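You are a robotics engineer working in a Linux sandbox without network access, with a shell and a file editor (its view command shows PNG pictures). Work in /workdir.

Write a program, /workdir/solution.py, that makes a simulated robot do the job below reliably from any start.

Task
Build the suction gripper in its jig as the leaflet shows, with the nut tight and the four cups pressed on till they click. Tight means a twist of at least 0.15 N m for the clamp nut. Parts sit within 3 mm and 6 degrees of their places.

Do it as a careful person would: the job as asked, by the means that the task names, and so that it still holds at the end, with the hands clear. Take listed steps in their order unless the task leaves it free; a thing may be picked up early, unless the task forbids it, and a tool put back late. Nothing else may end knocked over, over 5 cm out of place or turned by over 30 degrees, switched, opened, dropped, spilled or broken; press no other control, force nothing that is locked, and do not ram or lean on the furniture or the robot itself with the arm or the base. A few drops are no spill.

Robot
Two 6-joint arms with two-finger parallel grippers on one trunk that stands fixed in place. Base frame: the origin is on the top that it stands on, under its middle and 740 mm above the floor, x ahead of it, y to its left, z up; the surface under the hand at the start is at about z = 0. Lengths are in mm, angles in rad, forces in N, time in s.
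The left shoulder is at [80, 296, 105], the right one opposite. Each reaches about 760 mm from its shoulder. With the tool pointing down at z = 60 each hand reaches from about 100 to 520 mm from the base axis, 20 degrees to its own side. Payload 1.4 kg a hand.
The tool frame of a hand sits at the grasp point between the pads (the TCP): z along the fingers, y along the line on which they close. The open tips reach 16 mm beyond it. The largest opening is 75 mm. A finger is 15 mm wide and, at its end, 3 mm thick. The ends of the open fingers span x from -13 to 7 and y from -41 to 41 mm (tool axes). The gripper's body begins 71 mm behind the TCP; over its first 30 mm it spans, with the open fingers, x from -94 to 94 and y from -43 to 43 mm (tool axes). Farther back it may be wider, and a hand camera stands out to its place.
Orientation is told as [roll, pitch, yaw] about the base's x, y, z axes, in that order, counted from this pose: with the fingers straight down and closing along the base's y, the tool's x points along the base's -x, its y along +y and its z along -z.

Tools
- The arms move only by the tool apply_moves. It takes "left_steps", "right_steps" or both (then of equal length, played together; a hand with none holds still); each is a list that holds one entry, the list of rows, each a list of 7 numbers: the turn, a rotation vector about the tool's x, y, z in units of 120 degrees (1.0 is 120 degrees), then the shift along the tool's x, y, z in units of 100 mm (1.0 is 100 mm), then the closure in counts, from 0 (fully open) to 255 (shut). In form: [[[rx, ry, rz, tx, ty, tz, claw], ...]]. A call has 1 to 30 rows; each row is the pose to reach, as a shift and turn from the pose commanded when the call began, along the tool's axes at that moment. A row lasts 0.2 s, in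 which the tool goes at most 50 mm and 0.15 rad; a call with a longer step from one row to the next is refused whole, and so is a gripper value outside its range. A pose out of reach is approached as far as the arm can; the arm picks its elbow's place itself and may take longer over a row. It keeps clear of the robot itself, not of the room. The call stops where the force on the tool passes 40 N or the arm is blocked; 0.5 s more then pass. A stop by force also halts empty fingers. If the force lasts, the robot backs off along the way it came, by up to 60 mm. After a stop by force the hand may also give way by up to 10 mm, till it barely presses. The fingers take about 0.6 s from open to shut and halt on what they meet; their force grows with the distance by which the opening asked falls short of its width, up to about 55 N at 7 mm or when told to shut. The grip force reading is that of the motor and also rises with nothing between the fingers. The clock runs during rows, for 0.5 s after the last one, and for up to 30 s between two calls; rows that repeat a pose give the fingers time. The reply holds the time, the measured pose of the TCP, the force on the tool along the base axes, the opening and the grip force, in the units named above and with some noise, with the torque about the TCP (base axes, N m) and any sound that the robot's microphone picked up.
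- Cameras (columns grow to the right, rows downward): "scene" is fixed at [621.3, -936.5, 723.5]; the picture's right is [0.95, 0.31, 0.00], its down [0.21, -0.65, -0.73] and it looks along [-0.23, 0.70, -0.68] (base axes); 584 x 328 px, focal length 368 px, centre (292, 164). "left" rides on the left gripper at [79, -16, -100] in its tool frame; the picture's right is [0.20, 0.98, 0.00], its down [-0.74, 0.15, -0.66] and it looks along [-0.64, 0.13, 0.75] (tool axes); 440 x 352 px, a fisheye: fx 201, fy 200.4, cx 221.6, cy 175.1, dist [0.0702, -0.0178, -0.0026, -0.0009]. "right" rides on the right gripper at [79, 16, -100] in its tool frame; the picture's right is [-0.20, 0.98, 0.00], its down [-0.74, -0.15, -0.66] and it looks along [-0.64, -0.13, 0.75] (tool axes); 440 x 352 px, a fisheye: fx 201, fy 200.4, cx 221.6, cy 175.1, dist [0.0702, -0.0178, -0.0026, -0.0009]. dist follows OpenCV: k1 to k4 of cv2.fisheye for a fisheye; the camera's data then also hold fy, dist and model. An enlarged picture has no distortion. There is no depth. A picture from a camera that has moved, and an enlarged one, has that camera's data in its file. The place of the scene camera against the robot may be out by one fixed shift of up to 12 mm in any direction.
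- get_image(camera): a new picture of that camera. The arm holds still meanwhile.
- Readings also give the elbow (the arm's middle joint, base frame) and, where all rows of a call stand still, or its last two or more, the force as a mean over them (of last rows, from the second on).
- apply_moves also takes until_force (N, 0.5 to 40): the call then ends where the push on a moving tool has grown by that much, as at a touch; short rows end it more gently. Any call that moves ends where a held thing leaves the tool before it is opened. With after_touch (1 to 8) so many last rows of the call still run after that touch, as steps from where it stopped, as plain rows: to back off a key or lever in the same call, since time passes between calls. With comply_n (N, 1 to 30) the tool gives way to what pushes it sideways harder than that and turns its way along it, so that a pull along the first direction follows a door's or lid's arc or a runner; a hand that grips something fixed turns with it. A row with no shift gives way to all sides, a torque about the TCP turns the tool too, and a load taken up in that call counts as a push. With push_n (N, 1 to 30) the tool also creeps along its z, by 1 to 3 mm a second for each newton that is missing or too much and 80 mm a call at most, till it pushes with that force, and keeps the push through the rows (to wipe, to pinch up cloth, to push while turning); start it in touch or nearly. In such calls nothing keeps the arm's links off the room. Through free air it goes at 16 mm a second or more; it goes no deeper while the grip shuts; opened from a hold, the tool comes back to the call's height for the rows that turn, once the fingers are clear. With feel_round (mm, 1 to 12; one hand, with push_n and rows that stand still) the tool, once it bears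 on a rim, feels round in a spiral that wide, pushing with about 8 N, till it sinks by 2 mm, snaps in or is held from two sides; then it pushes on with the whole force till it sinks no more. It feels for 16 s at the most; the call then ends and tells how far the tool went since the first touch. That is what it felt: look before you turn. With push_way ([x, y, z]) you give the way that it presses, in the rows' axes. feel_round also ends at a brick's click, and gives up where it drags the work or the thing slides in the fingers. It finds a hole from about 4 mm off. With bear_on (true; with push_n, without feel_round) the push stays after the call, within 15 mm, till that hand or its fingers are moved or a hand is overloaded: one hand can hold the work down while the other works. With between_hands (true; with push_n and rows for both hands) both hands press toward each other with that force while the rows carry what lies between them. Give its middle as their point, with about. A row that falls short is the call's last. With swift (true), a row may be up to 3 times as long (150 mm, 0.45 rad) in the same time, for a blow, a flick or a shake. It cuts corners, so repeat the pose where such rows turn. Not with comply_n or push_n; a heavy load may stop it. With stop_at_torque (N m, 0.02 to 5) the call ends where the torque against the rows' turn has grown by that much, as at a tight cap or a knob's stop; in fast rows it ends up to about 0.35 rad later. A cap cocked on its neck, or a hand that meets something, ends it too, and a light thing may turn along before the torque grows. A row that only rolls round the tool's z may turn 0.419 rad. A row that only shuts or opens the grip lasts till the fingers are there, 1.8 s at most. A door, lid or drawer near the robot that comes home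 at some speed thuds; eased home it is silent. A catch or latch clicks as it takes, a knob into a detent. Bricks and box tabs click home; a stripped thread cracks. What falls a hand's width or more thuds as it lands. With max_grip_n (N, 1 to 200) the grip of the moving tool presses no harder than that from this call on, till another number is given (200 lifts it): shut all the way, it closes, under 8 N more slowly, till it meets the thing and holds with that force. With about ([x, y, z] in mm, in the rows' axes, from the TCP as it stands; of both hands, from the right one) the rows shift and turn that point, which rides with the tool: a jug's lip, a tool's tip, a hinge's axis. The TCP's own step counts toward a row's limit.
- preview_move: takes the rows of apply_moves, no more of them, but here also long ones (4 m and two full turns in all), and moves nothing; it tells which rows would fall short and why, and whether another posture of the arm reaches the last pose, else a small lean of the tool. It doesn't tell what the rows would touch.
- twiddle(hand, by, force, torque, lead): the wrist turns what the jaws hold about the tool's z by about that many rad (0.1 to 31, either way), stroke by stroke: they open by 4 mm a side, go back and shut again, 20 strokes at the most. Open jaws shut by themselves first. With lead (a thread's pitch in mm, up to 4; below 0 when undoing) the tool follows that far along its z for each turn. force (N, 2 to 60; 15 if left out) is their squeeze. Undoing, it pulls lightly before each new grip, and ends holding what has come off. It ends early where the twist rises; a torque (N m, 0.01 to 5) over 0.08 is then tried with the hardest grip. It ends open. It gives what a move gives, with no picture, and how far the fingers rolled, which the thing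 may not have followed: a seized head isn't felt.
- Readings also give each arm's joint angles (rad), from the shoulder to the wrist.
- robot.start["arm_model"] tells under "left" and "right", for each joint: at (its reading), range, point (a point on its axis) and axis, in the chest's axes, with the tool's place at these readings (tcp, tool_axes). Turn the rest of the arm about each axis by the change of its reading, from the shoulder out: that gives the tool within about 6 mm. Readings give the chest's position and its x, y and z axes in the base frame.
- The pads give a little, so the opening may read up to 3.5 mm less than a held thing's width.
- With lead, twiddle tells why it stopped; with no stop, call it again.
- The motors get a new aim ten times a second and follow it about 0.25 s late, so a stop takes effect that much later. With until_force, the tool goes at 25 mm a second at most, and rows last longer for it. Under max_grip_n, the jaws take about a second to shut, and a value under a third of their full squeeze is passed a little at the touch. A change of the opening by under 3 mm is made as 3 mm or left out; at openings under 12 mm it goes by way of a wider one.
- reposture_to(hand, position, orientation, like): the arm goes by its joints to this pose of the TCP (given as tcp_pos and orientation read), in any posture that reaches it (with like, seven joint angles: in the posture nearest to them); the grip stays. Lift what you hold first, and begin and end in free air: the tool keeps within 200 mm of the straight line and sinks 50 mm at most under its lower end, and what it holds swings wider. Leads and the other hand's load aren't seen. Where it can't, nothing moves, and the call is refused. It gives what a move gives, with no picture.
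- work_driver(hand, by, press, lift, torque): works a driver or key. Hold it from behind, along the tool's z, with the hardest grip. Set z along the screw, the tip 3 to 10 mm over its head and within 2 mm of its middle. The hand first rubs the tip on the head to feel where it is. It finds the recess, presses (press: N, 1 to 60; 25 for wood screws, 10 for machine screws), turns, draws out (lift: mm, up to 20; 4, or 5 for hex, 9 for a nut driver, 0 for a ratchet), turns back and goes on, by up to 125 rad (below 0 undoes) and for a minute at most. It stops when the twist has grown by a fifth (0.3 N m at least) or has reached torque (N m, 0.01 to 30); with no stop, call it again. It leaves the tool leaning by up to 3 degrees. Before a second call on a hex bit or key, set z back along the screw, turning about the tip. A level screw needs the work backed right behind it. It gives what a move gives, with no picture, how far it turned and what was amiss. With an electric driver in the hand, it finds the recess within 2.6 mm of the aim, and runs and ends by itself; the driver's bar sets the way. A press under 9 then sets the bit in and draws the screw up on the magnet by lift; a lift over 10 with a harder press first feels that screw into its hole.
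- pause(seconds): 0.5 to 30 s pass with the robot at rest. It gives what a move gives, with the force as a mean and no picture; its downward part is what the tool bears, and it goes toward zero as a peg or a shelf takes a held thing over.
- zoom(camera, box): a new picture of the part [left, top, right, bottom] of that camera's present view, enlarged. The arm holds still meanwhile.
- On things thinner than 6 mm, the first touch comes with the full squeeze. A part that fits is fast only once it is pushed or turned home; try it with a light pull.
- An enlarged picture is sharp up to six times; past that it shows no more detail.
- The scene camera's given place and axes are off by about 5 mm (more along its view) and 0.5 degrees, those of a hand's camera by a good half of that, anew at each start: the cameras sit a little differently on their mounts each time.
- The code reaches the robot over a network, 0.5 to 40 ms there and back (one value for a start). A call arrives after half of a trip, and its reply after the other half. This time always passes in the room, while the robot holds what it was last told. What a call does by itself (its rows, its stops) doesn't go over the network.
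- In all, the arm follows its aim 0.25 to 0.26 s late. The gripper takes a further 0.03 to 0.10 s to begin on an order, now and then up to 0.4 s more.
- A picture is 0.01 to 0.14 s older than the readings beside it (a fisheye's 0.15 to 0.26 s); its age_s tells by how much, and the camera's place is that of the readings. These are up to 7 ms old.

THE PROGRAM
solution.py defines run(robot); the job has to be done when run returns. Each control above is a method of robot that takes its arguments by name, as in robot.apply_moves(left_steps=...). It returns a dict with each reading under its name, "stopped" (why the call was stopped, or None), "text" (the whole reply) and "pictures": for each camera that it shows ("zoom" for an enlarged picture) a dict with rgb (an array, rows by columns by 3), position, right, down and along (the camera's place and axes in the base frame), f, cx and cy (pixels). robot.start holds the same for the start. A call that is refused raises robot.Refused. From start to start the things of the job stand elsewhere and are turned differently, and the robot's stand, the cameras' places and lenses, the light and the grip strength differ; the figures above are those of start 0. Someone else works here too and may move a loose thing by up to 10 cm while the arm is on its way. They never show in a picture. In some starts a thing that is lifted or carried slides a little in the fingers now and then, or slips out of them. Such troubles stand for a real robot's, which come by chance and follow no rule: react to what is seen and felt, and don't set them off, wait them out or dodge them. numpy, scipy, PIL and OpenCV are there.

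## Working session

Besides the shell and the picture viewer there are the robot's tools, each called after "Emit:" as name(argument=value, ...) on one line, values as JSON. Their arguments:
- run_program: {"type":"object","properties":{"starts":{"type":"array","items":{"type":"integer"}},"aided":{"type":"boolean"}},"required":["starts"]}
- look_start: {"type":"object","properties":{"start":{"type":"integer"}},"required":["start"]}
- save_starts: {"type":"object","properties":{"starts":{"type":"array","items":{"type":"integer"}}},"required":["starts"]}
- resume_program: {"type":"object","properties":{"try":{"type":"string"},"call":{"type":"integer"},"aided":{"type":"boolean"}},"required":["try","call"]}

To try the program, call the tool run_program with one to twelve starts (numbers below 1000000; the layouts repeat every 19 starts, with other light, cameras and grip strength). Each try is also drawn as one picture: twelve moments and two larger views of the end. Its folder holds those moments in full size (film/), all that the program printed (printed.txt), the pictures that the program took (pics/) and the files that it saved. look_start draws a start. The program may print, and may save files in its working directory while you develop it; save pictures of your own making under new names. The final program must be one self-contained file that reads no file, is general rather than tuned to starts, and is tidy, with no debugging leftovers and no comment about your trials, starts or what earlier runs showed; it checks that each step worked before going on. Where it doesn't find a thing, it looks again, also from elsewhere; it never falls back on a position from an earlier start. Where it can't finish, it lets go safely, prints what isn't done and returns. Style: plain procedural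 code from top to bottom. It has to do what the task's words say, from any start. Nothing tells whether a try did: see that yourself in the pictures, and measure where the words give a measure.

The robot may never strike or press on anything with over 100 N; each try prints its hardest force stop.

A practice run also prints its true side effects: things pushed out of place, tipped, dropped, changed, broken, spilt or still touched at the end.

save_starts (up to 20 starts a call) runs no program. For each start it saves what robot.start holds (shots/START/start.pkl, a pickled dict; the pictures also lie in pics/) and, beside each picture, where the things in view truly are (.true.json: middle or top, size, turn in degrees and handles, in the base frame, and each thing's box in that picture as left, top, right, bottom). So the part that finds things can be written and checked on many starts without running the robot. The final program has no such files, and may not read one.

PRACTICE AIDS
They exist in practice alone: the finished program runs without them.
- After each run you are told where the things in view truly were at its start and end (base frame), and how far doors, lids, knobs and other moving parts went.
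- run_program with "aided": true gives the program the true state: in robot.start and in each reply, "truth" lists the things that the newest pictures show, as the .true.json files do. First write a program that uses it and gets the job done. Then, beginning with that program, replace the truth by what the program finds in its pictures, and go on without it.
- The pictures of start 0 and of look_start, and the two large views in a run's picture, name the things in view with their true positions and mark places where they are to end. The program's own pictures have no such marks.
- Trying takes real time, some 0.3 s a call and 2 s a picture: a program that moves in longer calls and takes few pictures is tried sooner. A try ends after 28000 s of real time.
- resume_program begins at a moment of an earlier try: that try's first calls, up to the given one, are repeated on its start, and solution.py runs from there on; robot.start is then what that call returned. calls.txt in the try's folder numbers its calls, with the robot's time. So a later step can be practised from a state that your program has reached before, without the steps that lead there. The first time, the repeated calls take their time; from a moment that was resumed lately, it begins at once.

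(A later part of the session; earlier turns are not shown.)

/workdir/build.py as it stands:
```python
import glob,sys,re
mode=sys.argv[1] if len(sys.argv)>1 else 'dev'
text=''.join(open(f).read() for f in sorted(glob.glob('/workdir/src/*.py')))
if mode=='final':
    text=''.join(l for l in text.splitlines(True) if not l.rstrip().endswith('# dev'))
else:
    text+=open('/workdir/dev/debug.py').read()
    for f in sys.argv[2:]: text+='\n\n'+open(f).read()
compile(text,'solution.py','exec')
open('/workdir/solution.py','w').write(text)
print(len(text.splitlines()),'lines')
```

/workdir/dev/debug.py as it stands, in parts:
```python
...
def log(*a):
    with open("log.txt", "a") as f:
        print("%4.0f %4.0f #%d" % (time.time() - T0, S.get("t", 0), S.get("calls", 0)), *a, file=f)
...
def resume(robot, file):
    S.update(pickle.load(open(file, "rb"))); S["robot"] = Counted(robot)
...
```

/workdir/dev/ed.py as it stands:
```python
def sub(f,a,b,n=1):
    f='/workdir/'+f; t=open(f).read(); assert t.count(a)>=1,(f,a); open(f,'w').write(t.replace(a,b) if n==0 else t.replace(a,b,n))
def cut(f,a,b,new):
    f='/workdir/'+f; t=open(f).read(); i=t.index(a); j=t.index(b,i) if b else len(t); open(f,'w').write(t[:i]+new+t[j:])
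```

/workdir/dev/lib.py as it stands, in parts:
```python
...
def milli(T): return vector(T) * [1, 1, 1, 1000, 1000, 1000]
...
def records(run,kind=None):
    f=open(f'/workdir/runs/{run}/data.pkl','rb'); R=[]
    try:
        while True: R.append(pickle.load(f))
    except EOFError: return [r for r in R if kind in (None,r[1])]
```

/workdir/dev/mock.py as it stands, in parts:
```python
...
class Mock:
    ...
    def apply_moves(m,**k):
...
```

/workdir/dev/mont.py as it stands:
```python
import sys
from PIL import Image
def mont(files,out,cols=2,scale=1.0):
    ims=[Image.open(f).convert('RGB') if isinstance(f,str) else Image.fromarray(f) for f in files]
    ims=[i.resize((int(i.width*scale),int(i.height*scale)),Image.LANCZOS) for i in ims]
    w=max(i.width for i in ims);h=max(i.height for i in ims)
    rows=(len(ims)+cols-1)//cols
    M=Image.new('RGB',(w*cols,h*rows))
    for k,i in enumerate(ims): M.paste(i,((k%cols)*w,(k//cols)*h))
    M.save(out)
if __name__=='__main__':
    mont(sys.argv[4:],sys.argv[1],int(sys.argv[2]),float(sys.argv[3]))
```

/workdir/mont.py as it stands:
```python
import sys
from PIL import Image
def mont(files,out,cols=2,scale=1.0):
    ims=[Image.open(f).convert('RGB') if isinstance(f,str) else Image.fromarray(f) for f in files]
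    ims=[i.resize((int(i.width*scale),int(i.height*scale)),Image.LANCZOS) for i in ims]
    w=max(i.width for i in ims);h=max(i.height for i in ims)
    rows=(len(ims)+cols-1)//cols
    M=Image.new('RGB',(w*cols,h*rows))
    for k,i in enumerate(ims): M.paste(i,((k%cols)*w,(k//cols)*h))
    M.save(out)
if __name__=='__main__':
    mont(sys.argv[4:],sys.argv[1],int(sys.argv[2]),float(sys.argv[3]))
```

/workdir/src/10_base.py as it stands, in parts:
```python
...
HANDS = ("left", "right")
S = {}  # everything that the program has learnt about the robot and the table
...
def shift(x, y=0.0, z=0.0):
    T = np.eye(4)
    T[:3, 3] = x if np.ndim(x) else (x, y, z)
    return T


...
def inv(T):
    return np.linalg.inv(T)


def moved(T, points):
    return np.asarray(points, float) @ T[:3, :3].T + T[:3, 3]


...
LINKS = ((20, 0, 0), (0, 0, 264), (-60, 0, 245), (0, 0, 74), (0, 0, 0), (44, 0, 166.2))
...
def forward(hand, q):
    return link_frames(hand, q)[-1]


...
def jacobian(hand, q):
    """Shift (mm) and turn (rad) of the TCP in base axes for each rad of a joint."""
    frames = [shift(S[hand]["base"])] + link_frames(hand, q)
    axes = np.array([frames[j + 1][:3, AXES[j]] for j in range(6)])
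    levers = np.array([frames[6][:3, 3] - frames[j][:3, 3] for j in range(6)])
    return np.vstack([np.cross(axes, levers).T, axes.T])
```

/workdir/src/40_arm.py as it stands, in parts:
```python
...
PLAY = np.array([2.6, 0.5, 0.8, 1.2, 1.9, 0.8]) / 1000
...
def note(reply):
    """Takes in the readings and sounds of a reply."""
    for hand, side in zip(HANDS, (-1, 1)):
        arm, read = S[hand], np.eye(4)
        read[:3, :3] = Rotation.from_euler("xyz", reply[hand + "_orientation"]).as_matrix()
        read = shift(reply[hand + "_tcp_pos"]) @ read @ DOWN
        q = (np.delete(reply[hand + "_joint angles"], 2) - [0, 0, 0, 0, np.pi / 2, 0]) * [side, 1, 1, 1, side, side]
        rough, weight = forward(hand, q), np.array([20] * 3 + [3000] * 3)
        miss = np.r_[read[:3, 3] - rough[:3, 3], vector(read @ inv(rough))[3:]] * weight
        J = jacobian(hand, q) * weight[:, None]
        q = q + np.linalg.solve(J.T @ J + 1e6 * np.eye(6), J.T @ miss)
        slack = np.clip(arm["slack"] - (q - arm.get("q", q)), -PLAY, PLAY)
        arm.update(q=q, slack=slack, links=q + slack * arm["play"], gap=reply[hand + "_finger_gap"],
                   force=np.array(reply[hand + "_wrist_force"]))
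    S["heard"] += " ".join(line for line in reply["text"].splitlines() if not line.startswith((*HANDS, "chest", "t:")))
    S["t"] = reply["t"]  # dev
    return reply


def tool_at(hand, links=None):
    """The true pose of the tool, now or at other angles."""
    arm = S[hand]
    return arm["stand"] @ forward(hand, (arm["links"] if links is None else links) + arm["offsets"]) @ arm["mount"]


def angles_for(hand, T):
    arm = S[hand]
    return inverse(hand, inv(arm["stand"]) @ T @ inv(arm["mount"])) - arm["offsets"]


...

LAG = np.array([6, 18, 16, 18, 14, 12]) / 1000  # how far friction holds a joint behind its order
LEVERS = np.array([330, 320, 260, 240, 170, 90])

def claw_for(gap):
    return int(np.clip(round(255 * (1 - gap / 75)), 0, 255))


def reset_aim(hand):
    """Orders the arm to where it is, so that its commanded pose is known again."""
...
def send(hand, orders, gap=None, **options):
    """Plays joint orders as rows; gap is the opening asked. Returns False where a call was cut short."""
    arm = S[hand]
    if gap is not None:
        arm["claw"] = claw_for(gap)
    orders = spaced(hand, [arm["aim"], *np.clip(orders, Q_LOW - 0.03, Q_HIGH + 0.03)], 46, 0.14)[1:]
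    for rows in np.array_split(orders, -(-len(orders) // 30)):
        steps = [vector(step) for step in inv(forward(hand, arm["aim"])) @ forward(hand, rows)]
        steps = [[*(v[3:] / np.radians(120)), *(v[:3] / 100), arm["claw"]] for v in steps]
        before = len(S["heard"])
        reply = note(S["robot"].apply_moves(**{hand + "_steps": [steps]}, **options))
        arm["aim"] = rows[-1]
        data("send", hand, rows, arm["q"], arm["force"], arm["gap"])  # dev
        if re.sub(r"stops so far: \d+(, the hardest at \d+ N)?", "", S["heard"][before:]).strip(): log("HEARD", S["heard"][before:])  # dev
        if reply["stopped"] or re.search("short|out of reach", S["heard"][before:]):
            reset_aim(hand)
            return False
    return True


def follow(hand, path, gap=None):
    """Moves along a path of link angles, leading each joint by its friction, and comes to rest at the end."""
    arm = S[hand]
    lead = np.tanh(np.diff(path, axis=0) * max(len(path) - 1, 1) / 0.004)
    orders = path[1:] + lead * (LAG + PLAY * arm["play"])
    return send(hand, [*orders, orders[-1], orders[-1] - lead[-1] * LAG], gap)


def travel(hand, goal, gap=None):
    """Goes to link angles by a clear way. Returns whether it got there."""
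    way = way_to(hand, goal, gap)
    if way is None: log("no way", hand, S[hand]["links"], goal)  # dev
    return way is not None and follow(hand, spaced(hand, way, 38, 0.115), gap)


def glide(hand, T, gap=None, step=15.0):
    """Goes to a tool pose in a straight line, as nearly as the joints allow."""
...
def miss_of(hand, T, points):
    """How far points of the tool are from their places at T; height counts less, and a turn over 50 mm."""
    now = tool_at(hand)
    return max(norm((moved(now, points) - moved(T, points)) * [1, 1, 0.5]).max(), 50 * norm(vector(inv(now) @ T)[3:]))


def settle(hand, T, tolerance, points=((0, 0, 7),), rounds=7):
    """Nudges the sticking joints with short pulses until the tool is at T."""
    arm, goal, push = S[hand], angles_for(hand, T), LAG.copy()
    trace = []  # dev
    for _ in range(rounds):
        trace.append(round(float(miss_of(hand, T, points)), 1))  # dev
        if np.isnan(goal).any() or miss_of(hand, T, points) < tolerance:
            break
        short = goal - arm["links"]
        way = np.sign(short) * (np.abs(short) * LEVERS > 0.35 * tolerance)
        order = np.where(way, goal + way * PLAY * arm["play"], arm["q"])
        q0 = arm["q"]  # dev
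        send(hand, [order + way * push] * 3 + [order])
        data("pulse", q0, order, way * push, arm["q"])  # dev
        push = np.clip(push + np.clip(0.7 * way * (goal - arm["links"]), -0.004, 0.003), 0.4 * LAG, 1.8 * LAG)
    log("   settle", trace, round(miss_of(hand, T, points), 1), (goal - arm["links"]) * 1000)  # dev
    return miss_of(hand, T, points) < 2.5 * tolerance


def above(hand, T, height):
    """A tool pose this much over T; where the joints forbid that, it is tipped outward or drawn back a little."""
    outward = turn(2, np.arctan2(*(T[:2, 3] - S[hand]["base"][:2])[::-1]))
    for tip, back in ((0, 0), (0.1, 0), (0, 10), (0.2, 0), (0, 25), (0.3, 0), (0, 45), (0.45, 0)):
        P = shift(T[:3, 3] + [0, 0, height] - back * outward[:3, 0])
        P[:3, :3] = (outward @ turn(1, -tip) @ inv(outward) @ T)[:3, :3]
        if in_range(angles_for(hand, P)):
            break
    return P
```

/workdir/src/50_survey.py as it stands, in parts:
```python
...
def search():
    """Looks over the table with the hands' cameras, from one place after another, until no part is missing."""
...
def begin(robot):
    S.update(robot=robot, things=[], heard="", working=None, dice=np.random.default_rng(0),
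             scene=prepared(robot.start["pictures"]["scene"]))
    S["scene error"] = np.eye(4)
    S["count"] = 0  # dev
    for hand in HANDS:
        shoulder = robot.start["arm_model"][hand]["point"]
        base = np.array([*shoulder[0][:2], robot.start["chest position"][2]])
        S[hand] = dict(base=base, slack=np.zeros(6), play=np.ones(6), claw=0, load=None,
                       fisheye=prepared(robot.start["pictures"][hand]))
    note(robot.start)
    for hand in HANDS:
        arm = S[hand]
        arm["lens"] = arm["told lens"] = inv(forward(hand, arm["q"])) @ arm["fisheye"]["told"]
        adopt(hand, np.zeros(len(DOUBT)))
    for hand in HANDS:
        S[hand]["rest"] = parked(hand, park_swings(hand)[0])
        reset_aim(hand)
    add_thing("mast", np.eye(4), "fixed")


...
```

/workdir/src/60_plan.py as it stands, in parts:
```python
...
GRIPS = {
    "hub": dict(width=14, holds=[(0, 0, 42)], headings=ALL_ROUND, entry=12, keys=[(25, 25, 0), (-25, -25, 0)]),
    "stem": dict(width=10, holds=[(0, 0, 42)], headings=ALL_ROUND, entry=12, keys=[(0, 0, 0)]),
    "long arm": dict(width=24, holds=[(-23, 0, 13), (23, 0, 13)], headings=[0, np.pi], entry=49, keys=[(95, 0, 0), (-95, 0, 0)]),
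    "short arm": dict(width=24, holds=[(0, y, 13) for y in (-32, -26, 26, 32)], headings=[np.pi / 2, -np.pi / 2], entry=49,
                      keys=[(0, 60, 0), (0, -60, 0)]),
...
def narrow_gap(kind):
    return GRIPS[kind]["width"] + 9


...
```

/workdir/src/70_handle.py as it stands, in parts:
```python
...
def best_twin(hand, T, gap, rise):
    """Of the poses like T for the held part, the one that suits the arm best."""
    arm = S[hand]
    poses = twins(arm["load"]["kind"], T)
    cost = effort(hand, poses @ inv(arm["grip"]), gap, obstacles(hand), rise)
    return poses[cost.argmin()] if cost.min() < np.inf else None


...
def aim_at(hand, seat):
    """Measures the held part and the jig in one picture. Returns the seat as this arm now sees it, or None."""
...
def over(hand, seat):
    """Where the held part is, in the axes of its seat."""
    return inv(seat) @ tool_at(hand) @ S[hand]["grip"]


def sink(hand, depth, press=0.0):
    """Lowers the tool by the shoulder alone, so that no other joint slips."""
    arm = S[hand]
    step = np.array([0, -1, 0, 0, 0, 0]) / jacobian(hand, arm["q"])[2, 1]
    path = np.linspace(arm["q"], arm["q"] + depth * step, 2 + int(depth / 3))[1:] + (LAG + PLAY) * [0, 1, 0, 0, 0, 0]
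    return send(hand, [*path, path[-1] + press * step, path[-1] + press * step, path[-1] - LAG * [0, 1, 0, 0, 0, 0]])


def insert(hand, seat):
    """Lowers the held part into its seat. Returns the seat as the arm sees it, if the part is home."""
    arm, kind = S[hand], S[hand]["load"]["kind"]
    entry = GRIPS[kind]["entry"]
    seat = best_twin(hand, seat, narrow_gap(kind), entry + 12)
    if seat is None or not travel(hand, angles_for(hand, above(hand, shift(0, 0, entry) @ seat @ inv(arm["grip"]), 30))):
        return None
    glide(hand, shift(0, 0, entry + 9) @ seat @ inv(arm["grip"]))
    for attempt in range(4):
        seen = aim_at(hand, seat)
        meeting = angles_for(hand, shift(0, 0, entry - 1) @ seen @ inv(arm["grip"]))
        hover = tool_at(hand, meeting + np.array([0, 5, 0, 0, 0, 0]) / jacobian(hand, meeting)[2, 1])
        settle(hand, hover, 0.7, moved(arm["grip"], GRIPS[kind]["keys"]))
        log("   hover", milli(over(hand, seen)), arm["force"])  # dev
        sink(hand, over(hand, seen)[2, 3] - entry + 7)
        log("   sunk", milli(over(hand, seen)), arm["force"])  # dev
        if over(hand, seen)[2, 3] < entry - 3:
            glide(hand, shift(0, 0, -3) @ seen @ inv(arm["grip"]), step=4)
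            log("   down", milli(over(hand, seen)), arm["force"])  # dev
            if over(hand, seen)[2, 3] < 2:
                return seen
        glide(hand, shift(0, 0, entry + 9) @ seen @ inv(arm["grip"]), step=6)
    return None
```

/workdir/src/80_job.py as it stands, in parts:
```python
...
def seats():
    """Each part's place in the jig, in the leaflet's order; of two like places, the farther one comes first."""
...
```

Emit:
run_program(starts=[7])

```text
start 7: the program ran to its end; ended at 275 s after 189 calls; force stops 0; side effects: none; picture: runs/018_start7/film.png
truly, at the start (base frame, mm): square hub middle [265.0, 3.0, 35.0], turned -138.0 degrees; long arm middle [347.0, 30.0, 8.0], turned -44.0 degrees; short arm middle [583.0, -200.0, 11.0], turned -114.0 degrees; vacuum ejector middle [470.0, -363.0, 11.0], turned -35.0 degrees; cup stem middle [183.0, -180.0, 36.0], turned -143.0 degrees; coil spring middle [199.0, 152.0, 12.0], turned -23.0 degrees; cup stem middle [351.0, 83.0, 36.0], turned -66.0 degrees; cup stem middle [213.0, 73.0, 36.0], turned 90.0 degrees; coil spring middle [72.0, 132.0, 12.0], turned 66.0 degrees; cup stem middle [83.0, 20.0, 36.0], turned 157.0 degrees; clamp nut middle [501.0, -444.0, 9.0], turned 53.0 degrees; suction cup middle [415.0, -405.0, 16.0], turned 143.0 degrees; suction cup middle [610.0, -370.0, 16.0], turned 116.0 degrees; suction cup middle [461.0, -89.0, 16.0], turned -165.0 degrees; suction cup middle [553.0, -286.0, 16.0], turned -46.0 degrees; assembly jig middle [364.0, -202.0, 12.0], turned -45.0 degrees
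truly, at the end (base frame, mm): square hub middle [265.0, 3.0, 35.0], turned -138.0 degrees; long arm middle [347.0, 30.0, 8.0], turned -44.0 degrees; short arm middle [583.0, -200.0, 11.0], turned -114.0 degrees; vacuum ejector middle [470.0, -363.0, 11.0], turned -35.0 degrees; cup stem middle [183.0, -180.0, 36.0], turned -143.0 degrees; coil spring middle [199.0, 152.0, 12.0], turned -23.0 degrees; cup stem middle [351.0, 83.0, 36.0], turned -66.0 degrees; cup stem middle [213.0, 73.0, 36.0], turned 90.0 degrees; coil spring middle [72.0, 132.0, 12.0], turned 66.0 degrees; cup stem middle [83.0, 20.0, 36.0], turned 157.0 degrees; clamp nut middle [501.0, -444.0, 9.0], turned 53.0 degrees; suction cup middle [415.0, -405.0, 16.0], turned 143.0 degrees; suction cup middle [610.0, -370.0, 16.0], turned 116.0 degrees; suction cup middle [461.0, -89.0, 16.0], turned -165.0 degrees; suction cup middle [553.0, -286.0, 16.0], turned -46.0 degrees; leaflet middle [580.0, 38.0, 133.0], turned -47.0 degrees
```

```bash
cd /workdir; cat > /tmp/p4.py <<'EOF'
exec(open('/workdir/dev/lib.py').read())
np.set_printoptions(precision=1)
run='018_start7'
R=records(run,'approach')
for key in sorted({r[2:5] for r in R}):
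    e=np.array([r[6]-r[5] for r in R if r[2:5]==key])[1:]*1e3
    P=np.array([forward('right',r[6])[:3,3] for r in R if r[2:5]==key])[1:]
    print(key,'mean',e.mean(0),'sd',e.std(0),'xyz sd',P.std(0).round(2).tolist())
R=records(run,'pulse')
for key in sorted({r[2:5] for r in R}):
    print(key)
    M=np.array([np.r_[r[5]*10,(r[7]-r[6])*1e3*np.array([1,1,-1,-1,1,1])*r[4]] for r in R if r[2:5]==key])
    for row in M.T: print('  ',' '.join('%4.0f'%v for v in row))
R=records(run,'load')
for r in R:
    tau=(jacobian('right',r[5])*np.array([1e-3]*3+[1]*3)[:,None]).T@r[6]
    print(r[2],r[3],'lag',(r[4]-r[5])*1e3,'tau',tau.round(2).tolist(),'kp',round(-tau[r[3]]/(r[4]-r[5])[r[3]]))
EOF
python3 /tmp/p4.py
```

```text
(290, 0.015, 2) mean [-2.4  3.5  9.1 -0.4 -3.7 -3.9] sd [1.4 1.2 2.6 2.6 1.3 1.1] xyz sd [0.31, 0.2, 0.52]
(290, 0.03, 2) mean [-0.7  4.   8.2  0.1 -5.1 -3.2] sd [1.3 2.1 2.6 1.9 1.1 1.3] xyz sd [0.24, 0.62, 0.28]
(290, 0.03, 5) mean [-1.5  7.3  2.5  4.2 -2.7 -3.8] sd [1.  1.4 1.9 2.  1.1 1.9] xyz sd [0.2, 0.39, 0.41]
(290, 0.06, 3) mean [-1.5  2.4  5.8  5.  -4.5 -4.8] sd [1.8 2.9 4.4 3.3 1.2 1.8] xyz sd [0.51, 0.6, 0.57]
(420, 0.015, 2) mean [-2.7 -0.1  3.1  2.5 -4.5 -3.6] sd [1.1 1.1 4.4 2.3 1.2 1.1] xyz sd [0.5, 0.48, 0.85]
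(420, 0.03, 2) mean [-1.5 -2.8  5.2  1.8 -4.7 -3.6] sd [1.3 2.7 3.7 2.8 1.6 1.5] xyz sd [0.56, 0.73, 0.73]
(420, 0.03, 5) mean [-1.9 -4.1  6.   1.9 -4.6 -3.8] sd [0.5 2.9 4.2 2.4 0.7 1.2] xyz sd [0.21, 0.36, 0.38]
(420, 0.06, 3) mean [-1.4 -0.8  5.2  3.  -5.6 -3.9] sd [1.  2.7 5.3 3.5 0.3 1.2] xyz sd [0.48, 0.58, 0.73]
(290, 1, -1)
      8   10   11   12   14   16   17   19   20   22   23   24
      1    0   -0    1    1    2    1    1    1    0    1    1
      0    0    0    1   -0    0   -1    4    1    9    9   15
      0    0    1    4    1    2    0    9    5    9   10   15
      0    0    1   -0    1    2    2    2    1    7    8    7
      0    0   -0   -1   -0    0    2    2    2    4    5    5
      1    0   -0    0   -1    0    1    1    3    2    2    1
(290, 1, 1)
      8   10   11   12   14   16   17   19   20   22   23   24
      1    1   -1   -0   -1   -1    2   -1    2    4    1    6
      0    0    0    0    1   10    6   11   11   12   15   21
     -0    0   -0   -0    0    1    1    1    1   -0    0    2
     -0    0    0    1    4   -1    1    4    6   10   13   14
      0    0   -0   -0   -0    1    2    2    2    7    3    5
      1    1   -1   -0   -0   -3    0   -0    2    7    2    6
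(290, 2, -1)
      7    8    9   10   12   13   14   15   17   18   19   20
      3   -2    1    1    2    1    1    2    0    1    3    5
      0   -1    0    1   -1    0   -0    6    8   16   20   14
     -1    0    1    1    0    0   -1    8    8   18   21   10
      1    1   -1    0    1    7    8    7    6    8   10   18
      0    0    0    2    2    2    2    5    5    5    5    9
      0    0    0   -1    2    1   -1    5    5    6    6    9
(290, 2, 1)
      7    8    9   10   12   13   14   15   17   18   19   20
     -1    2   -0    0    3    1    2    2   -1   -0   -1   -1
     -0    0    6    9    7   12   11   13   21   16   18   24
      0    0    0    1   -0    1    3    4    7    1    3   11
     -1   -0   -1   -0    2    4    2    3    7   11   16   13
      0    0    1    1    2    2    2    2    5    5    5    7
     -1   -0    1   -0    3    1    4    3    4    5    4    4
(420, 1, -1)
      8   10   11   12   14   16   17   19   20   22   23   24
      1    0    0    0   -0    2    1    0    2    1   -0   -1
      0    0    1    1    0    0    1    1    0   -0    0   -1
     -1    0    4    3    8    2   12    4    3   16    5   10
      0   -0   -0   -1   -0    2   -1    4    4    5   13   12
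      0    2    2    1   -1    1    1    1    2    4    3    3
      1   -1    0    0   -0    1    1    2    2    1    3    2
(420, 1, 1)
      8   10   11   12   14   16   17   19   20   22   23   24
     -1    0   -0    0    1    1    1    0    2    1   -2    3
      0    0    0    0    1    1    1    1    7    7   10    9
      1    0    1    0    1    1    0    1    6    4    8    5
     -0   -0   -0    0    1    1    3    8    5    6   11   13
     -0    0    2    1    1    1    3    1    3    3    2    6
     -0    0    0    0   -0    1    1    0    4    1   -0    4
(420, 2, -1)
      7    8    9   10   12   13   14   15   17   18   19   20
     -0    2    2    1    1    2    0    1    0    2    4    5
      0    0   -0    1    0    1    0   -0    0    5    8    9
      0    0    6   14   15    1    3   12   16   27   23   25
     -0    0    1   -0   -1   10    5    5    5    5    8   11
      0    2    3    1    2    1    2    5    5    7    7   10
     -1    1    1    3    3    5    3    3    4    5    7    8
(420, 2, 1)
      7    8    9   10   12   13   14   15   17   18   19   20
      1   -0    0    1    1    0   -0    1    1    1    3   -0
     -0    0    0   -0    0    1    6    8   12    4    8   15
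     -1   -0    0   -0   -0    2    3    5    6   -0    0    7
      0    0    0    0    6    3    3    6   10   18   17   17
      0    0    2    2    2    1    2    1    2    5    7    7
      1    2    0    1    2    2    2    3    5    4    8    5
290 0 lag [ 4.8 -0.3  0.8 -2.4  0.9  1.1] tau [0.03, 0.19, 0.6, 0.32, -0.05, 0.02] kp -6
290 1 lag [ 3.4 17.  -0.8  1.2  0.9 -0.5] tau [-0.15, 0.04, 0.76, 0.63, 0.13, -0.05] kp -2
290 2 lag [ 0.   1.2 10.4  0.8  0.   0. ] tau [-0.06, -0.56, -1.16, -0.55, 0.02, -0.02] kp 111
290 3 lag [ 0.6  0.6 -0.5 13.4 -0.1  0.5] tau [0.15, -0.18, -0.49, -0.29, -0.11, 0.04] kp 22
290 4 lag [ 1.9 -0.3  1.   0.4  8.5 -0.1] tau [0.08, 0.1, 0.05, -0.06, -0.09, 0.01] kp 11
290 5 lag [-0.2 -0.   0.  -0.   2.   8.2] tau [0.17, -0.04, 0.01, 0.05, -0.1, 0.0] kp -1
290 0 lag [-4.2 -0.1  0.1  0.   0.1 -0.6] tau [0.15, 0.19, 0.18, -0.02, -0.06, -0.01] kp 34
290 1 lag [ -0.6 -16.7   1.1  -1.   -0.1   1.3] tau [0.02, 0.08, -0.8, -0.79, -0.02, 0.01] kp 5
290 2 lag [ -0.4  -1.5 -10.2  -1.3   0.   -0.3] tau [0.2, 0.58, 1.32, 0.65, -0.15, 0.08] kp 129
290 3 lag [  0.2   0.7  -1.3 -10.6   0.    0.2] tau [0.02, 0.1, 0.61, 0.51, 0.01, -0.02] kp 48
290 4 lag [-0.4 -0.1  0.1 -1.8 -8.6 -0.3] tau [0.18, -0.07, 0.42, 0.43, -0.04, 0.03] kp -5
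290 5 lag [ 0.  -0.2  0.3 -0.2 -1.9 -8.2] tau [0.19, 0.42, 0.42, 0.01, -0.16, 0.09] kp 11
420 0 lag [ 5.2 -0.5  0.5 -1.9  1.   0.5] tau [-0.05, -0.2, -0.47, -0.36, 0.03, -0.04] kp 9
420 1 lag [ 1.  16.1 -0.6  0.1 -0.1 -0.9] tau [0.08, 0.15, 0.98, 0.94, -0.02, -0.03] kp -9
420 2 lag [ 0.7  0.5 11.6 -0.6  0.1  0.7] tau [-0.15, -0.61, -1.41, -1.08, 0.05, -0.01] kp 122
420 3 lag [ 0.3  1.2 -1.6 14.8 -0.   0.2] tau [0.13, -0.57, -1.61, -1.3, -0.09, -0.01] kp 88
420 4 lag [ 1.  -0.8  0.9 -0.1 10.4  0.9] tau [0.34, -0.14, -0.27, -0.2, -0.18, 0.03] kp 18
420 5 lag [-0.3 -0.6  0.9 -0.8 -0.8  6.3] tau [0.3, 0.02, -0.04, -0.09, -0.12, -0.05] kp 7
420 0 lag [-3.4  0.2  0.2  0.5 -0.   0.2] tau [-0.31, 0.0, 0.17, 0.18, 0.13, -0.01] kp -91
420 1 lag [  0.1 -16.2   0.7  -0.3   1.9   0.1] tau [0.1, -0.26, -1.0, -0.87, -0.04, 0.01] kp -16
420 2 lag [ -0.3  -1.3 -10.5  -0.9  -0.   -0.3] tau [0.37, 0.85, 1.25, 0.72, -0.16, 0.05] kp 119
420 3 lag [  0.2   0.3  -0.7 -12.8  -0.    2. ] tau [0.02, 0.54, 1.24, 0.95, 0.02, -0.02] kp 74
420 4 lag [ -0.8   0.8  -0.5  -0.5 -10.4  -0.7] tau [-0.08, 0.09, 0.11, 0.05, 0.11, -0.02] kp 11
420 5 lag [ 0.7 -1.   1.3 -1.7 -0.  -7.6] tau [0.01, 0.24, 0.98, 0.85, -0.01, 0.06] kp 8
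```

```bash
cd /workdir; cat dev/ed.py; cat > /tmp/e1.py <<'EOF'
exec(open('/workdir/dev/ed.py').read())
f='src/40_arm.py'
sub(f,'''    S["heard"] += " ".join(line for line in reply["text"].splitlines() if not line.startswith((*HANDS, "chest", "t:")))
''','''    S["heard"] += " ".join(line for line in reply["text"].splitlines() if not re.match(r"(left_|right_|chest )[\\w ]+:|t:", line))
''')
cut(f,'LAG = np.array','def claw_for','''EXERTIONS = np.array([[9, 0, 14, 20, 17, 14], [9, 0, 20, 23, 17, 14]]) / 1000


def lag(q, way):
    """How far friction holds each joint behind its order, going forward (1) or back (-1); the shoulder's grows with reach."""
    reach = LINKS[1][2] * np.sin(q[..., 1:2]) + LINKS[2][2] * np.sin(q[..., 1:2] + q[..., 2:3] - 0.24)
    load = np.maximum(reach, 180) * [0, 1e-6, 0, 0, 0, 0]
    return way * np.where(way > 0, EXERTIONS[0] + 65 * load, EXERTIONS[1] + 90 * load)


''')
sub(f,'EXERTIONS = ','FRICTION = ')
t=open('/workdir/'+f).read().replace('EXERTIONS','FRICTION'); open('/workdir/'+f,'w').write(t)
cut(f,'def follow','def travel','''def follow(hand, path, gap=None):
    """Moves along a path of link angles, leading each joint by its friction, and comes to rest at the end."""
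    arm = S[hand]
    way = np.tanh(np.diff(path, axis=0) * max(len(path) - 1, 1) / 0.004)
    orders = path[1:] + way * PLAY * arm["play"]
    led = orders + lag(orders, way)
    return send(hand, [*led, led[-1], orders[-1]], gap)


''')
cut(f,'def settle','def above','''def settle(hand, T, tolerance, points=((0, 0, 7),), rounds=6):
    """Brings the tool to T by the same short descent again and again, correcting its aim each time.

    All joints turn in that descent, so none sticks, and it ends nearly alike each time.
    """
    arm, goal = S[hand], angles_for(hand, T)
    if np.isnan(goal).any():
        return False
    run = np.array([0.016, 0.03, 0.016, 0, 0, 0.025])
    J = jacobian(hand, goal)[:2]
    run[3:5] = np.clip(np.linalg.lstsq(J[:, 3:5], -J @ run, rcond=None)[0], -0.05, 0.05)
    way = np.sign(run)
    trace = []  # dev
    for attempt in range(rounds):
        end = goal + way * PLAY * arm["play"] + arm["bias"]
        back, ramp = end - run + lag(end, -way), np.linspace(end - run, end, 6) + lag(end, way)
        send(hand, [(arm["q"] + 2 * back) / 3, back, *ramp, ramp[-1], end])
        arm["bias"] = np.clip(arm["bias"] + (goal - arm["links"]) * max(0.9 - 0.25 * attempt, 0.45), -0.02, 0.02)
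        trace.append(round(float(miss_of(hand, T, points)), 1))  # dev
        if miss_of(hand, T, points) < tolerance * (1 + 0.15 * attempt):
            break
    log("   settle", trace, run * 1000, arm["bias"] * 1000)  # dev
    return miss_of(hand, T, points) < 3 * tolerance


''')
sub(f,'''        if reply["stopped"] or re.search("short|out of reach", S["heard"][before:]):
''','''        if reply["stopped"] or re.search("short|out of reach", S["heard"][before:]) or np.abs(arm["q"] - arm["aim"]).max() > 0.07:
            log("RESYNC", reply["stopped"], (arm["q"] - arm["aim"]) * 1000)  # dev
''')
sub('src/50_survey.py','play=np.ones(6), claw=0','play=np.ones(6), bias=np.zeros(6), claw=0')
cut('src/70_handle.py','def sink','def insert','''def lowered(hand, links, depth):
    """The angles at which the shoulder alone has lowered the tool by depth."""
    return links + np.array([0, -depth, 0, 0, 0, 0]) / jacobian(hand, links)[2, 1]


def sink(hand, depth):
    """Lowers the tool by the shoulder alone, so that no other joint slips."""
    arm = S[hand]
    path = np.linspace(arm["q"], lowered(hand, arm["q"], depth), 2 + int(depth / 3))[1:]
    led = path + lag(path, np.array([0, 1, 0, 0, 0, 0]))
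    return send(hand, [*led, led[-1], path[-1]])


''')
EOF
python3 /tmp/e1.py
cat > dev/t_b.py <<'EOF'
def feel(hand, width, force):
    arm = S[hand]
    down = tool_at(hand)[:3, :3].T @ [0, 0, -1.0]
    t0 = S["t"]; before = len(S["heard"])
    reply = note(S["robot"].apply_moves(**{hand + "_steps": [[[0] * 6 + [arm["claw"]]] * 2]}, push_n=force, feel_round=width, push_way=down.tolist()))
    log("   feel", round(S["t"] - t0, 1), reply["stopped"], S["heard"][before:])
def run(robot):
    resume(robot, "/workdir/runs/016_start3/state_0162.pkl")
    hand = "right"; arm = S[hand]; arm["bias"] = np.zeros(6)
    kind, seat = seats()[3]; entry = 12
    seat = best_twin(hand, seat, narrow_gap(kind), entry + 12)
    travel(hand, angles_for(hand, above(hand, shift(0, 0, entry) @ seat @ inv(arm["grip"]), 30)))
    for off in ((3, 0), (0, 3), (-3, 0), (0, -3), (3, 3), (-5, 0)):
        glide(hand, shift(0, 0, entry + 9) @ seat @ inv(arm["grip"]), step=6)
        seen = aim_at(hand, seat)
        meeting = angles_for(hand, seen @ shift(*off, entry) @ inv(arm["grip"]))
        settle(hand, tool_at(hand, lowered(hand, meeting, -4)), 0.6, moved(arm["grip"], GRIPS[kind]["keys"]))
        log(off, "   hover", milli(over(hand, seen)), arm["force"])
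        sink(hand, over(hand, seen)[2, 3] - entry + 3)
        log("   sunk", milli(over(hand, seen)), arm["force"])
        grip = arm["grip"]; aim_at(hand, seat); arm["grip"] = grip
        feel(hand, 5, 10)
        log("   felt", milli(over(hand, seen)), arm["force"])
        grip = arm["grip"]; aim_at(hand, seat); arm["grip"] = grip
        reset_aim(hand)
        log("   reset", milli(over(hand, seen)), arm["force"])
EOF
python3 build.py dev dev/t_b.py
```

```text
def sub(f,a,b,n=1):
    f='/workdir/'+f; t=open(f).read(); assert t.count(a)>=1,(f,a); open(f,'w').write(t.replace(a,b) if n==0 else t.replace(a,b,n))
def cut(f,a,b,new):
    f='/workdir/'+f; t=open(f).read(); i=t.index(a); j=t.index(b,i) if b else len(t); open(f,'w').write(t[:i]+new+t[j:])
1650 lines
```

Emit:
resume_program(try="016_start3", call=162)

```text
start 3: the program ran to its end; ended at 440 s after 60 calls; force stops 0; side effects: sg stem3 is still touched; picture: runs/019_start3/film.png
truly, at the start (base frame, mm): long arm middle [467.0, -12.0, 8.0], turned -90.0 degrees; short arm middle [429.0, -361.0, 11.0], turned 98.0 degrees; vacuum ejector middle [202.0, -389.0, 11.0], turned 91.0 degrees; cup stem middle [442.0, -152.0, 36.0], turned -58.0 degrees; coil spring middle [514.0, 93.0, 12.0], turned -136.0 degrees; cup stem middle [302.0, -33.0, 36.0], turned 92.0 degrees; coil spring middle [266.0, 237.0, 12.0], turned 175.0 degrees; cup stem middle [282.0, 164.0, 36.0], turned 130.0 degrees; coil spring middle [358.0, 291.0, 12.0], turned -63.0 degrees; cup stem middle [218.0, 142.0, 36.0], turned -159.0 degrees; coil spring middle [380.0, -24.0, 12.0], turned -49.0 degrees; clamp nut middle [357.0, -465.0, 9.0], turned -100.0 degrees; suction cup middle [372.0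, -534.0, 16.0], turned 8.0 degrees; suction cup middle [114.0, -510.0, 16.0], turned 74.0 degrees; suction cup middle [273.0, -621.0, 16.0], turned -56.0 degrees; suction cup middle [160.0, -312.0, 16.0], turned -15.0 degrees
truly, at the end (base frame, mm): square hub middle [315.0, -200.0, 45.0], turned 0.0 degrees; long arm middle [467.0, -12.0, 8.0], turned -90.0 degrees; short arm middle [429.0, -361.0, 11.0], turned 98.0 degrees; vacuum ejector middle [202.0, -389.0, 11.0], turned 91.0 degrees; cup stem middle [315.0, -105.0, 46.0], turned -44.0 degrees; coil spring middle [514.0, 93.0, 12.0], turned -136.0 degrees; cup stem middle [375.0, -200.0, 46.0], turned 61.0 degrees; coil spring middle [266.0, 237.0, 12.0], turned 175.0 degrees; cup stem middle [282.0, 164.0, 36.0], turned 130.0 degrees; coil spring middle [358.0, 291.0, 12.0], turned -63.0 degrees; cup stem middle [307.0, -289.0, 59.0], turned 145.0 degrees; coil spring middle [380.0, -24.0, 12.0], turned -49.0 degrees; clamp nut middle [357.0, -465.0, 9.0], turned -100.0 degrees; suction cup middle [372.0, -534.0, 16.0], turned 8.0 degrees; suction cup middle [114.0, -510.0, 16.0], turned 74.0 degrees; suction cup middle [273.0, -621.0, 16.0], turned -56.0 degrees
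```

```bash
cd /workdir; cut -c1-260 $(ls -d runs/* | tail -1)/log.txt
```

```text
 137  273 #163 HEARD right joints allow a turn about the tool's z of: [2.094, -2.094]
 139  275 #164 HEARD right joints allow a turn about the tool's z of: [2.094, -2.094]
 140  275 #165    in hand 0.59 [ 0.38 -0.46 -0.42 -3.02 21.36  1.61] 618
 140  275 #165    jig 0.74 32 [-0.55 -0.41 -0.18 -0.57  0.59 -1.14]
 143  278 #166 HEARD right joints allow a turn about the tool's z of: [2.269, -2.094]
 145  281 #167 HEARD right joints allow a turn about the tool's z of: [2.269, -2.094]
 147  283 #168 HEARD right joints allow a turn about the tool's z of: [2.269, -2.094]
 149  286 #169 HEARD right joints allow a turn about the tool's z of: [2.269, -2.094]
 149  286 #169    settle [1.6, 1.2, 1.3, 0.7] [ 16.    30.    16.   -23.3   31.07  25.  ] [-3.49 -3.01 -0.77 -1.67  1.63  1.32]
 149  286 #169 (3, 0)    hover [  3.83   1.82  16.77  19.5  -10.57   0.75] [ 0.1 -0.6 -0.1]
 151  287 #170 HEARD right joints allow a turn about the tool's z of: [2.269, -2.094]
 151  287 #170    sunk [ 2.92 -0.08 10.11 -5.5   3.51  0.09] [-0.1 -0.4  1.7]
 152  287 #171    in hand 0.51 [ 0.33 -0.   -0.28 -1.32  7.5   0.82] 608
 152  287 #171    jig 0.86 30 [-0.37  0.31  0.1  -0.19 -0.15  1.57]
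 162  297 #172    feel 9.5 stopped in row 2 (right hand): it sank and bears again, or is held from two sides; the commanded pose is now the measured one right joints allow a turn about the tool's z of: [2.094, -2.094] the right tool went since the first touch:
 162  297 #172    felt [ 1.38  2.3  -2.52  1.6  -5.34  5.16] [-0.5 -0.4  1.3]
 162  297 #173    in hand 0.46 [ 0.6   0.01 -0.43 -0.13 12.58  0.33] 608
 163  297 #173    jig 0.82 33 [-0.97 -0.2   0.24  0.45 -0.89 -0.64]
 164  298 #174    reset [ 1.42  2.33 -2.5   1.72 -5.37  4.96] [0.  0.9 0.7]
 165  300 #175 HEARD right joints allow a turn about the tool's z of: [2.094, -2.094]
 166  300 #176    in hand 0.58 [-0.03 -0.01 -0.05 -1.8   1.49  0.93] 608
 166  300 #176    jig 0.77 34 [-0.61 -0.19 -0.   -0.08 -0.06 -2.  ]
 168  303 #177 HEARD right joints allow a turn about the tool's z of: [2.094, -2.094]
 170  305 #178 HEARD right joints allow a turn about the tool's z of: [2.094, -2.094]
 170  305 #178    settle [1.0, 0.3] [ 16.    30.    16.   -23.2   31.17  25.  ] [-0.44  0.61 -1.26 -3.38  0.52 -2.88]
 170  305 #178 (0, 3)    hover [ 0.64  4.14 16.89 16.31 -9.08 -2.47] [-2.3  0.8 -1.4]
 171  307 #179 HEARD right joints allow a turn about the tool's z of: [2.094, -2.094]
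 171  307 #179    sunk [-0.57  2.12  9.54 -9.82  4.23 -1.69] [0.  0.4 0. ]
 172  307 #180    in hand 0.5 [ 0.28  0.03 -0.18  0.75  5.43 -0.02] 608
 172  307 #180    jig 0.79 30 [-0.79 -0.61 -0.    0.03 -0.38 -2.79]
 191  326 #181    feel 18.9 None right joints allow a turn about the tool's z of: [2.094, -2.269] the right tool went since the first touch: [-1.1, 1.3, 0.2]
 191  326 #181    felt [  0.91   3.07  -2.58  21.02 -59.44   2.95] [-0.2 -5.1  7.6]
 192  326 #182    in hand 0.45 [ 0.45  0.02 -0.46  0.6  20.49 -0.22] 608
 192  326 #182    jig 0.86 36 [-1.45  1.32 -0.24 -0.03  0.31  0.61]
 194  327 #183    reset [  2.18   2.75  -2.4   20.85 -65.76   0.62] [-0.6 -1.   2. ]
 195  329 #184 HEARD right joints allow a turn about the tool's z of: [2.094, -2.094]
 196  329 #185    in hand 0.6 [ 0.05  0.02 -0.13  0.15 15.79  0.37] 607
 196  329 #185    jig 0.8 35 [-0.43 -0.02  0.12 -0.26 -0.14 -1.38]
 198  332 #186 HEARD right joints allow a turn about the tool's z of: [2.094, -2.094]
 201  334 #187 HEARD right joints allow a turn about the tool's z of: [2.094, -2.094]
 203  337 #188 HEARD right joints allow a turn about the tool's z of: [2.094, -2.094]
 204  340 #189 HEARD right joints allow a turn about the tool's z of: [2.094, -2.094]
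 204  340 #189    settle [1.8, 1.4, 1.3, 0.7] [ 16.    30.    16.   -23.19  30.8   25.  ] [-0.23  1.38 -2.54  0.86  0.17  0.54]
 204  340 #189 (-3, 0)    hover [-2.45  1.87 16.69 15.12 -9.53 -1.06] [-0.7 -0.5  0.3]
 206  341 #190 HEARD right joints allow a turn about the tool's z of: [2.094, -2.094]
 206  341 #190    sunk [ -3.69  -0.34   9.91 -10.32   4.18  -1.05] [0.1 0.4 2.5]
 207  341 #191    in hand 0.51 [ 0.18 -0.   -0.1  -0.01  6.05  0.2 ] 607
 207  341 #191    jig 0.9 28 [-0.74 -0.31  0.21  0.51 -1.12 -1.8 ]
 224  359 #192    feel 17.9 None right joints allow a turn about the tool's z of: [2.094, -2.269] the right tool went since the first touch: [-0.9, 1.4, 0.1]
 224  359 #192    felt [ -4.42   1.67  10.23  32.26 -48.82   6.96] [-0.6 -3.8  8.3]
 225  359 #193    in hand 0.46 [-0.19 -0.02 -0.35  1.1  16.97 -0.28] 607
 225  359 #193    jig 0.83 30 [-1.43  1.3  -0.19  0.28 -0.11  1.04]
 226  360 #194    reset [ -3.42   1.54  10.2   31.71 -53.76   4.69] [0.  0.4 2. ]
 227  362 #195 HEARD right joints allow a turn about the tool's z of: [2.094, -2.094]
 228  362 #196    in hand 0.59 [ 0.15  0.03 -0.44  0.23 35.35  0.03] 606
 228  362 #196    jig 0.78 35 [-0.5  -0.13  0.2  -0.17 -0.53 -1.72]
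 231  365 #197 HEARD right joints allow a turn about the tool's z of: [2.269, -2.094]
 232  367 #198 HEARD right joints allow a turn about the tool's z of: [2.269, -2.094]
 234  370 #199 HEARD right joints allow a turn about the tool's z of: [2.269, -2.094]
 234  370 #199    settle [1.8, 1.1, 0.2] [ 16.    30.    16.   -23.38  30.68  25.  ] [-1.03 -0.42 -3.93 -3.07  0.15  0.31]
 234  370 #199 (0, -3)    hover [ 0.74 -1.7  16.16 13.77 -5.96 -2.14] [-1.3 -0.8 -1. ]
 235  371 #200 HEARD right joints allow a turn about the tool's z of: [2.269, -2.094]
 235  371 #200    sunk [-0.22 -3.31 10.33 -8.72  6.69 -2.21] [-2.6 -0.8  1.1]
 236  371 #201    in hand 0.53 [ 0.25  0.01 -0.15 -0.61  5.46  0.69] 597
 236  371 #201    jig 0.83 24 [-0.15 -0.29  0.03 -0.11 -0.23 -2.03]
 253  389 #202    feel 17.9 None right joints allow a turn about the tool's z of: [2.094, -2.269] the right tool went since the first touch: [-2.2, 0.1, -0.2]
 253  389 #202    felt [  1.11  -1.11  10.06  90.1  -82.91   6.17] [ 3.9 -3.5 10.3]
 254  389 #203    in hand 0.45 [ 2.13  0.05 -0.37  6.79 29.11 -4.48] 597
 254  389 #203    jig 0.47 17 [ 0.22  1.42  0.04 -0.04 -0.08 -0.96]
 256  390 #204    reset [  2.37  -0.67  10.66  92.33 -88.34   1.95] [-0.4  0.7  2.2]
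 257  392 #205 HEARD right joints allow a turn about the tool's z of: [2.269, -2.094]
 258  392 #206    in hand 0.44 [ 2.13  0.05 -0.57  4.73 35.72 -3.62] 586
 258  392 #206    jig 0.78 35 [-0.39  0.08  0.03 -0.38  0.02  0.29]
 260  395 #207 HEARD right joints allow a turn about the tool's z of: [2.269, -2.094]
 262  398 #208 HEARD right joints allow a turn about the tool's z of: [2.094, -2.094]
 264  400 #209 HEARD right joints allow a turn about the tool's z of: [2.094, -2.094]
 264  400 #209    settle [0.8, 0.8, 0.5] [ 16.    30.    16.   -23.46  31.34  25.  ] [-0.52  2.9  -1.46 -4.76  1.81  2.35]
 264  400 #209 (3, 3)    hover [ 3.75  3.71 15.8  13.21 -5.63 -0.7 ] [-1.5 -1.5 -0.3]
 265  402 #210 HEARD right joints allow a turn about the tool's z of: [2.269, -2.094]
 265  402 #210    sunk [ 2.83  2.08  9.68 -7.84  6.3  -0.98] [0.7 0.8 0.6]
 266  402 #211    in hand 0.44 [ 2.06  0.01 -0.27  5.9  26.4  -3.85] 597
 266  402 #211    jig 0.53 23 [ 0.17  0.06  0.07 -0.08 -0.21 -0.91]
 277  413 #212    feel 11.2 stopped in row 2 (right hand): it sank and bears again, or is held from two sides; the commanded pose is now the measured one right joints allow a turn about the tool's z of: [2.094, -2.094] the right tool went since the first touch
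 277  413 #212    felt [ 5.75  7.8  -1.74 20.56 -3.03 -6.03] [-0.1  0.8  0.9]
 277  413 #213    in hand 0.09 [-0.72 -0.12 -0.18  5.68  6.61 -3.06] 597
 278  413 #213    jig 0.84 36 [-0.8  -0.66  0.13 -0.12 -0.36  0.  ]
 279  414 #214    reset [ 5.74  7.85 -1.72 20.72 -3.03 -6.37] [-0.7 -0.2  0.2]
 281  416 #215 HEARD right joints allow a turn about the tool's z of: [2.269, -2.094]
 282  416 #216    in hand 0.14 [ 0.35  0.01  0.15  7.02  2.69 -3.54] 597
 282  416 #216    jig 0.74 34 [-1.09 -0.39  0.15  0.03 -0.51 -1.09]
 284  419 #217 HEARD right joints allow a turn about the tool's z of: [2.094, -2.094]
 284  419 #217    settle [0.5] [ 16.    30.    16.   -23.29  30.65  25.  ] [ 0.25  1.2  -3.17 -2.65  2.49  2.66]
 284  419 #217 (-5, 0)    hover [-4.34  1.07 15.37 14.5  -6.82 -0.33] [-0.8 -0.9 -0.4]
 286  420 #218 HEARD right joints allow a turn about the tool's z of: [2.094, -2.094]
 286  420 #218    sunk [-5.02 -0.28 10.29 -3.65  2.67 -0.52] [-3.3  0.1  0.6]
 286  420 #219    in hand 0.17 [-0.36 -0.1  -0.19  5.34 10.05 -2.81] 597
 286  420 #219    jig 0.8 24 [-0.3   0.   -0.09 -0.19  0.13 -0.48]
 304  438 #220    feel 18.0 None right joints allow a turn about the tool's z of: [2.094, -2.269] the right tool went since the first touch: [-0.9, 1.5, -0.1]
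 304  438 #220    felt [ -4.73   3.31  10.03  74.06 -72.64   5.27] [-0.1 -3.6  9.9]
 305  438 #221    in hand 0.25 [ 2.13 -0.07 -0.01  1.8  14.48 -1.07] 597
 306  438 #221    jig 0.72 29 [-1.65  1.59 -0.61 -0.69  1.17  0.98]
 307  440 #222    reset [ -3.26   3.25  10.44  74.17 -78.99  -0.18] [-0.9 -0.3  1.7]
```

```bash
cd /workdir/runs/019_start3; ls v*; python3 ../../mont.py /tmp/a.png 3 1.3 v0165* v0171* v0173* v0185* v0196* v0211*
```

```text
v0165_aim_stem.jpg
v0171_aim_stem.jpg
v0173_aim_stem.jpg
v0176_aim_stem.jpg
v0180_aim_stem.jpg
v0182_aim_stem.jpg
v0185_aim_stem.jpg
v0191_aim_stem.jpg
v0193_aim_stem.jpg
v0196_aim_stem.jpg
v0201_aim_stem.jpg
v0203_aim_stem.jpg
v0206_aim_stem.jpg
v0211_aim_stem.jpg
v0213_aim_stem.jpg
v0216_aim_stem.jpg
v0219_aim_stem.jpg
v0221_aim_stem.jpg
```

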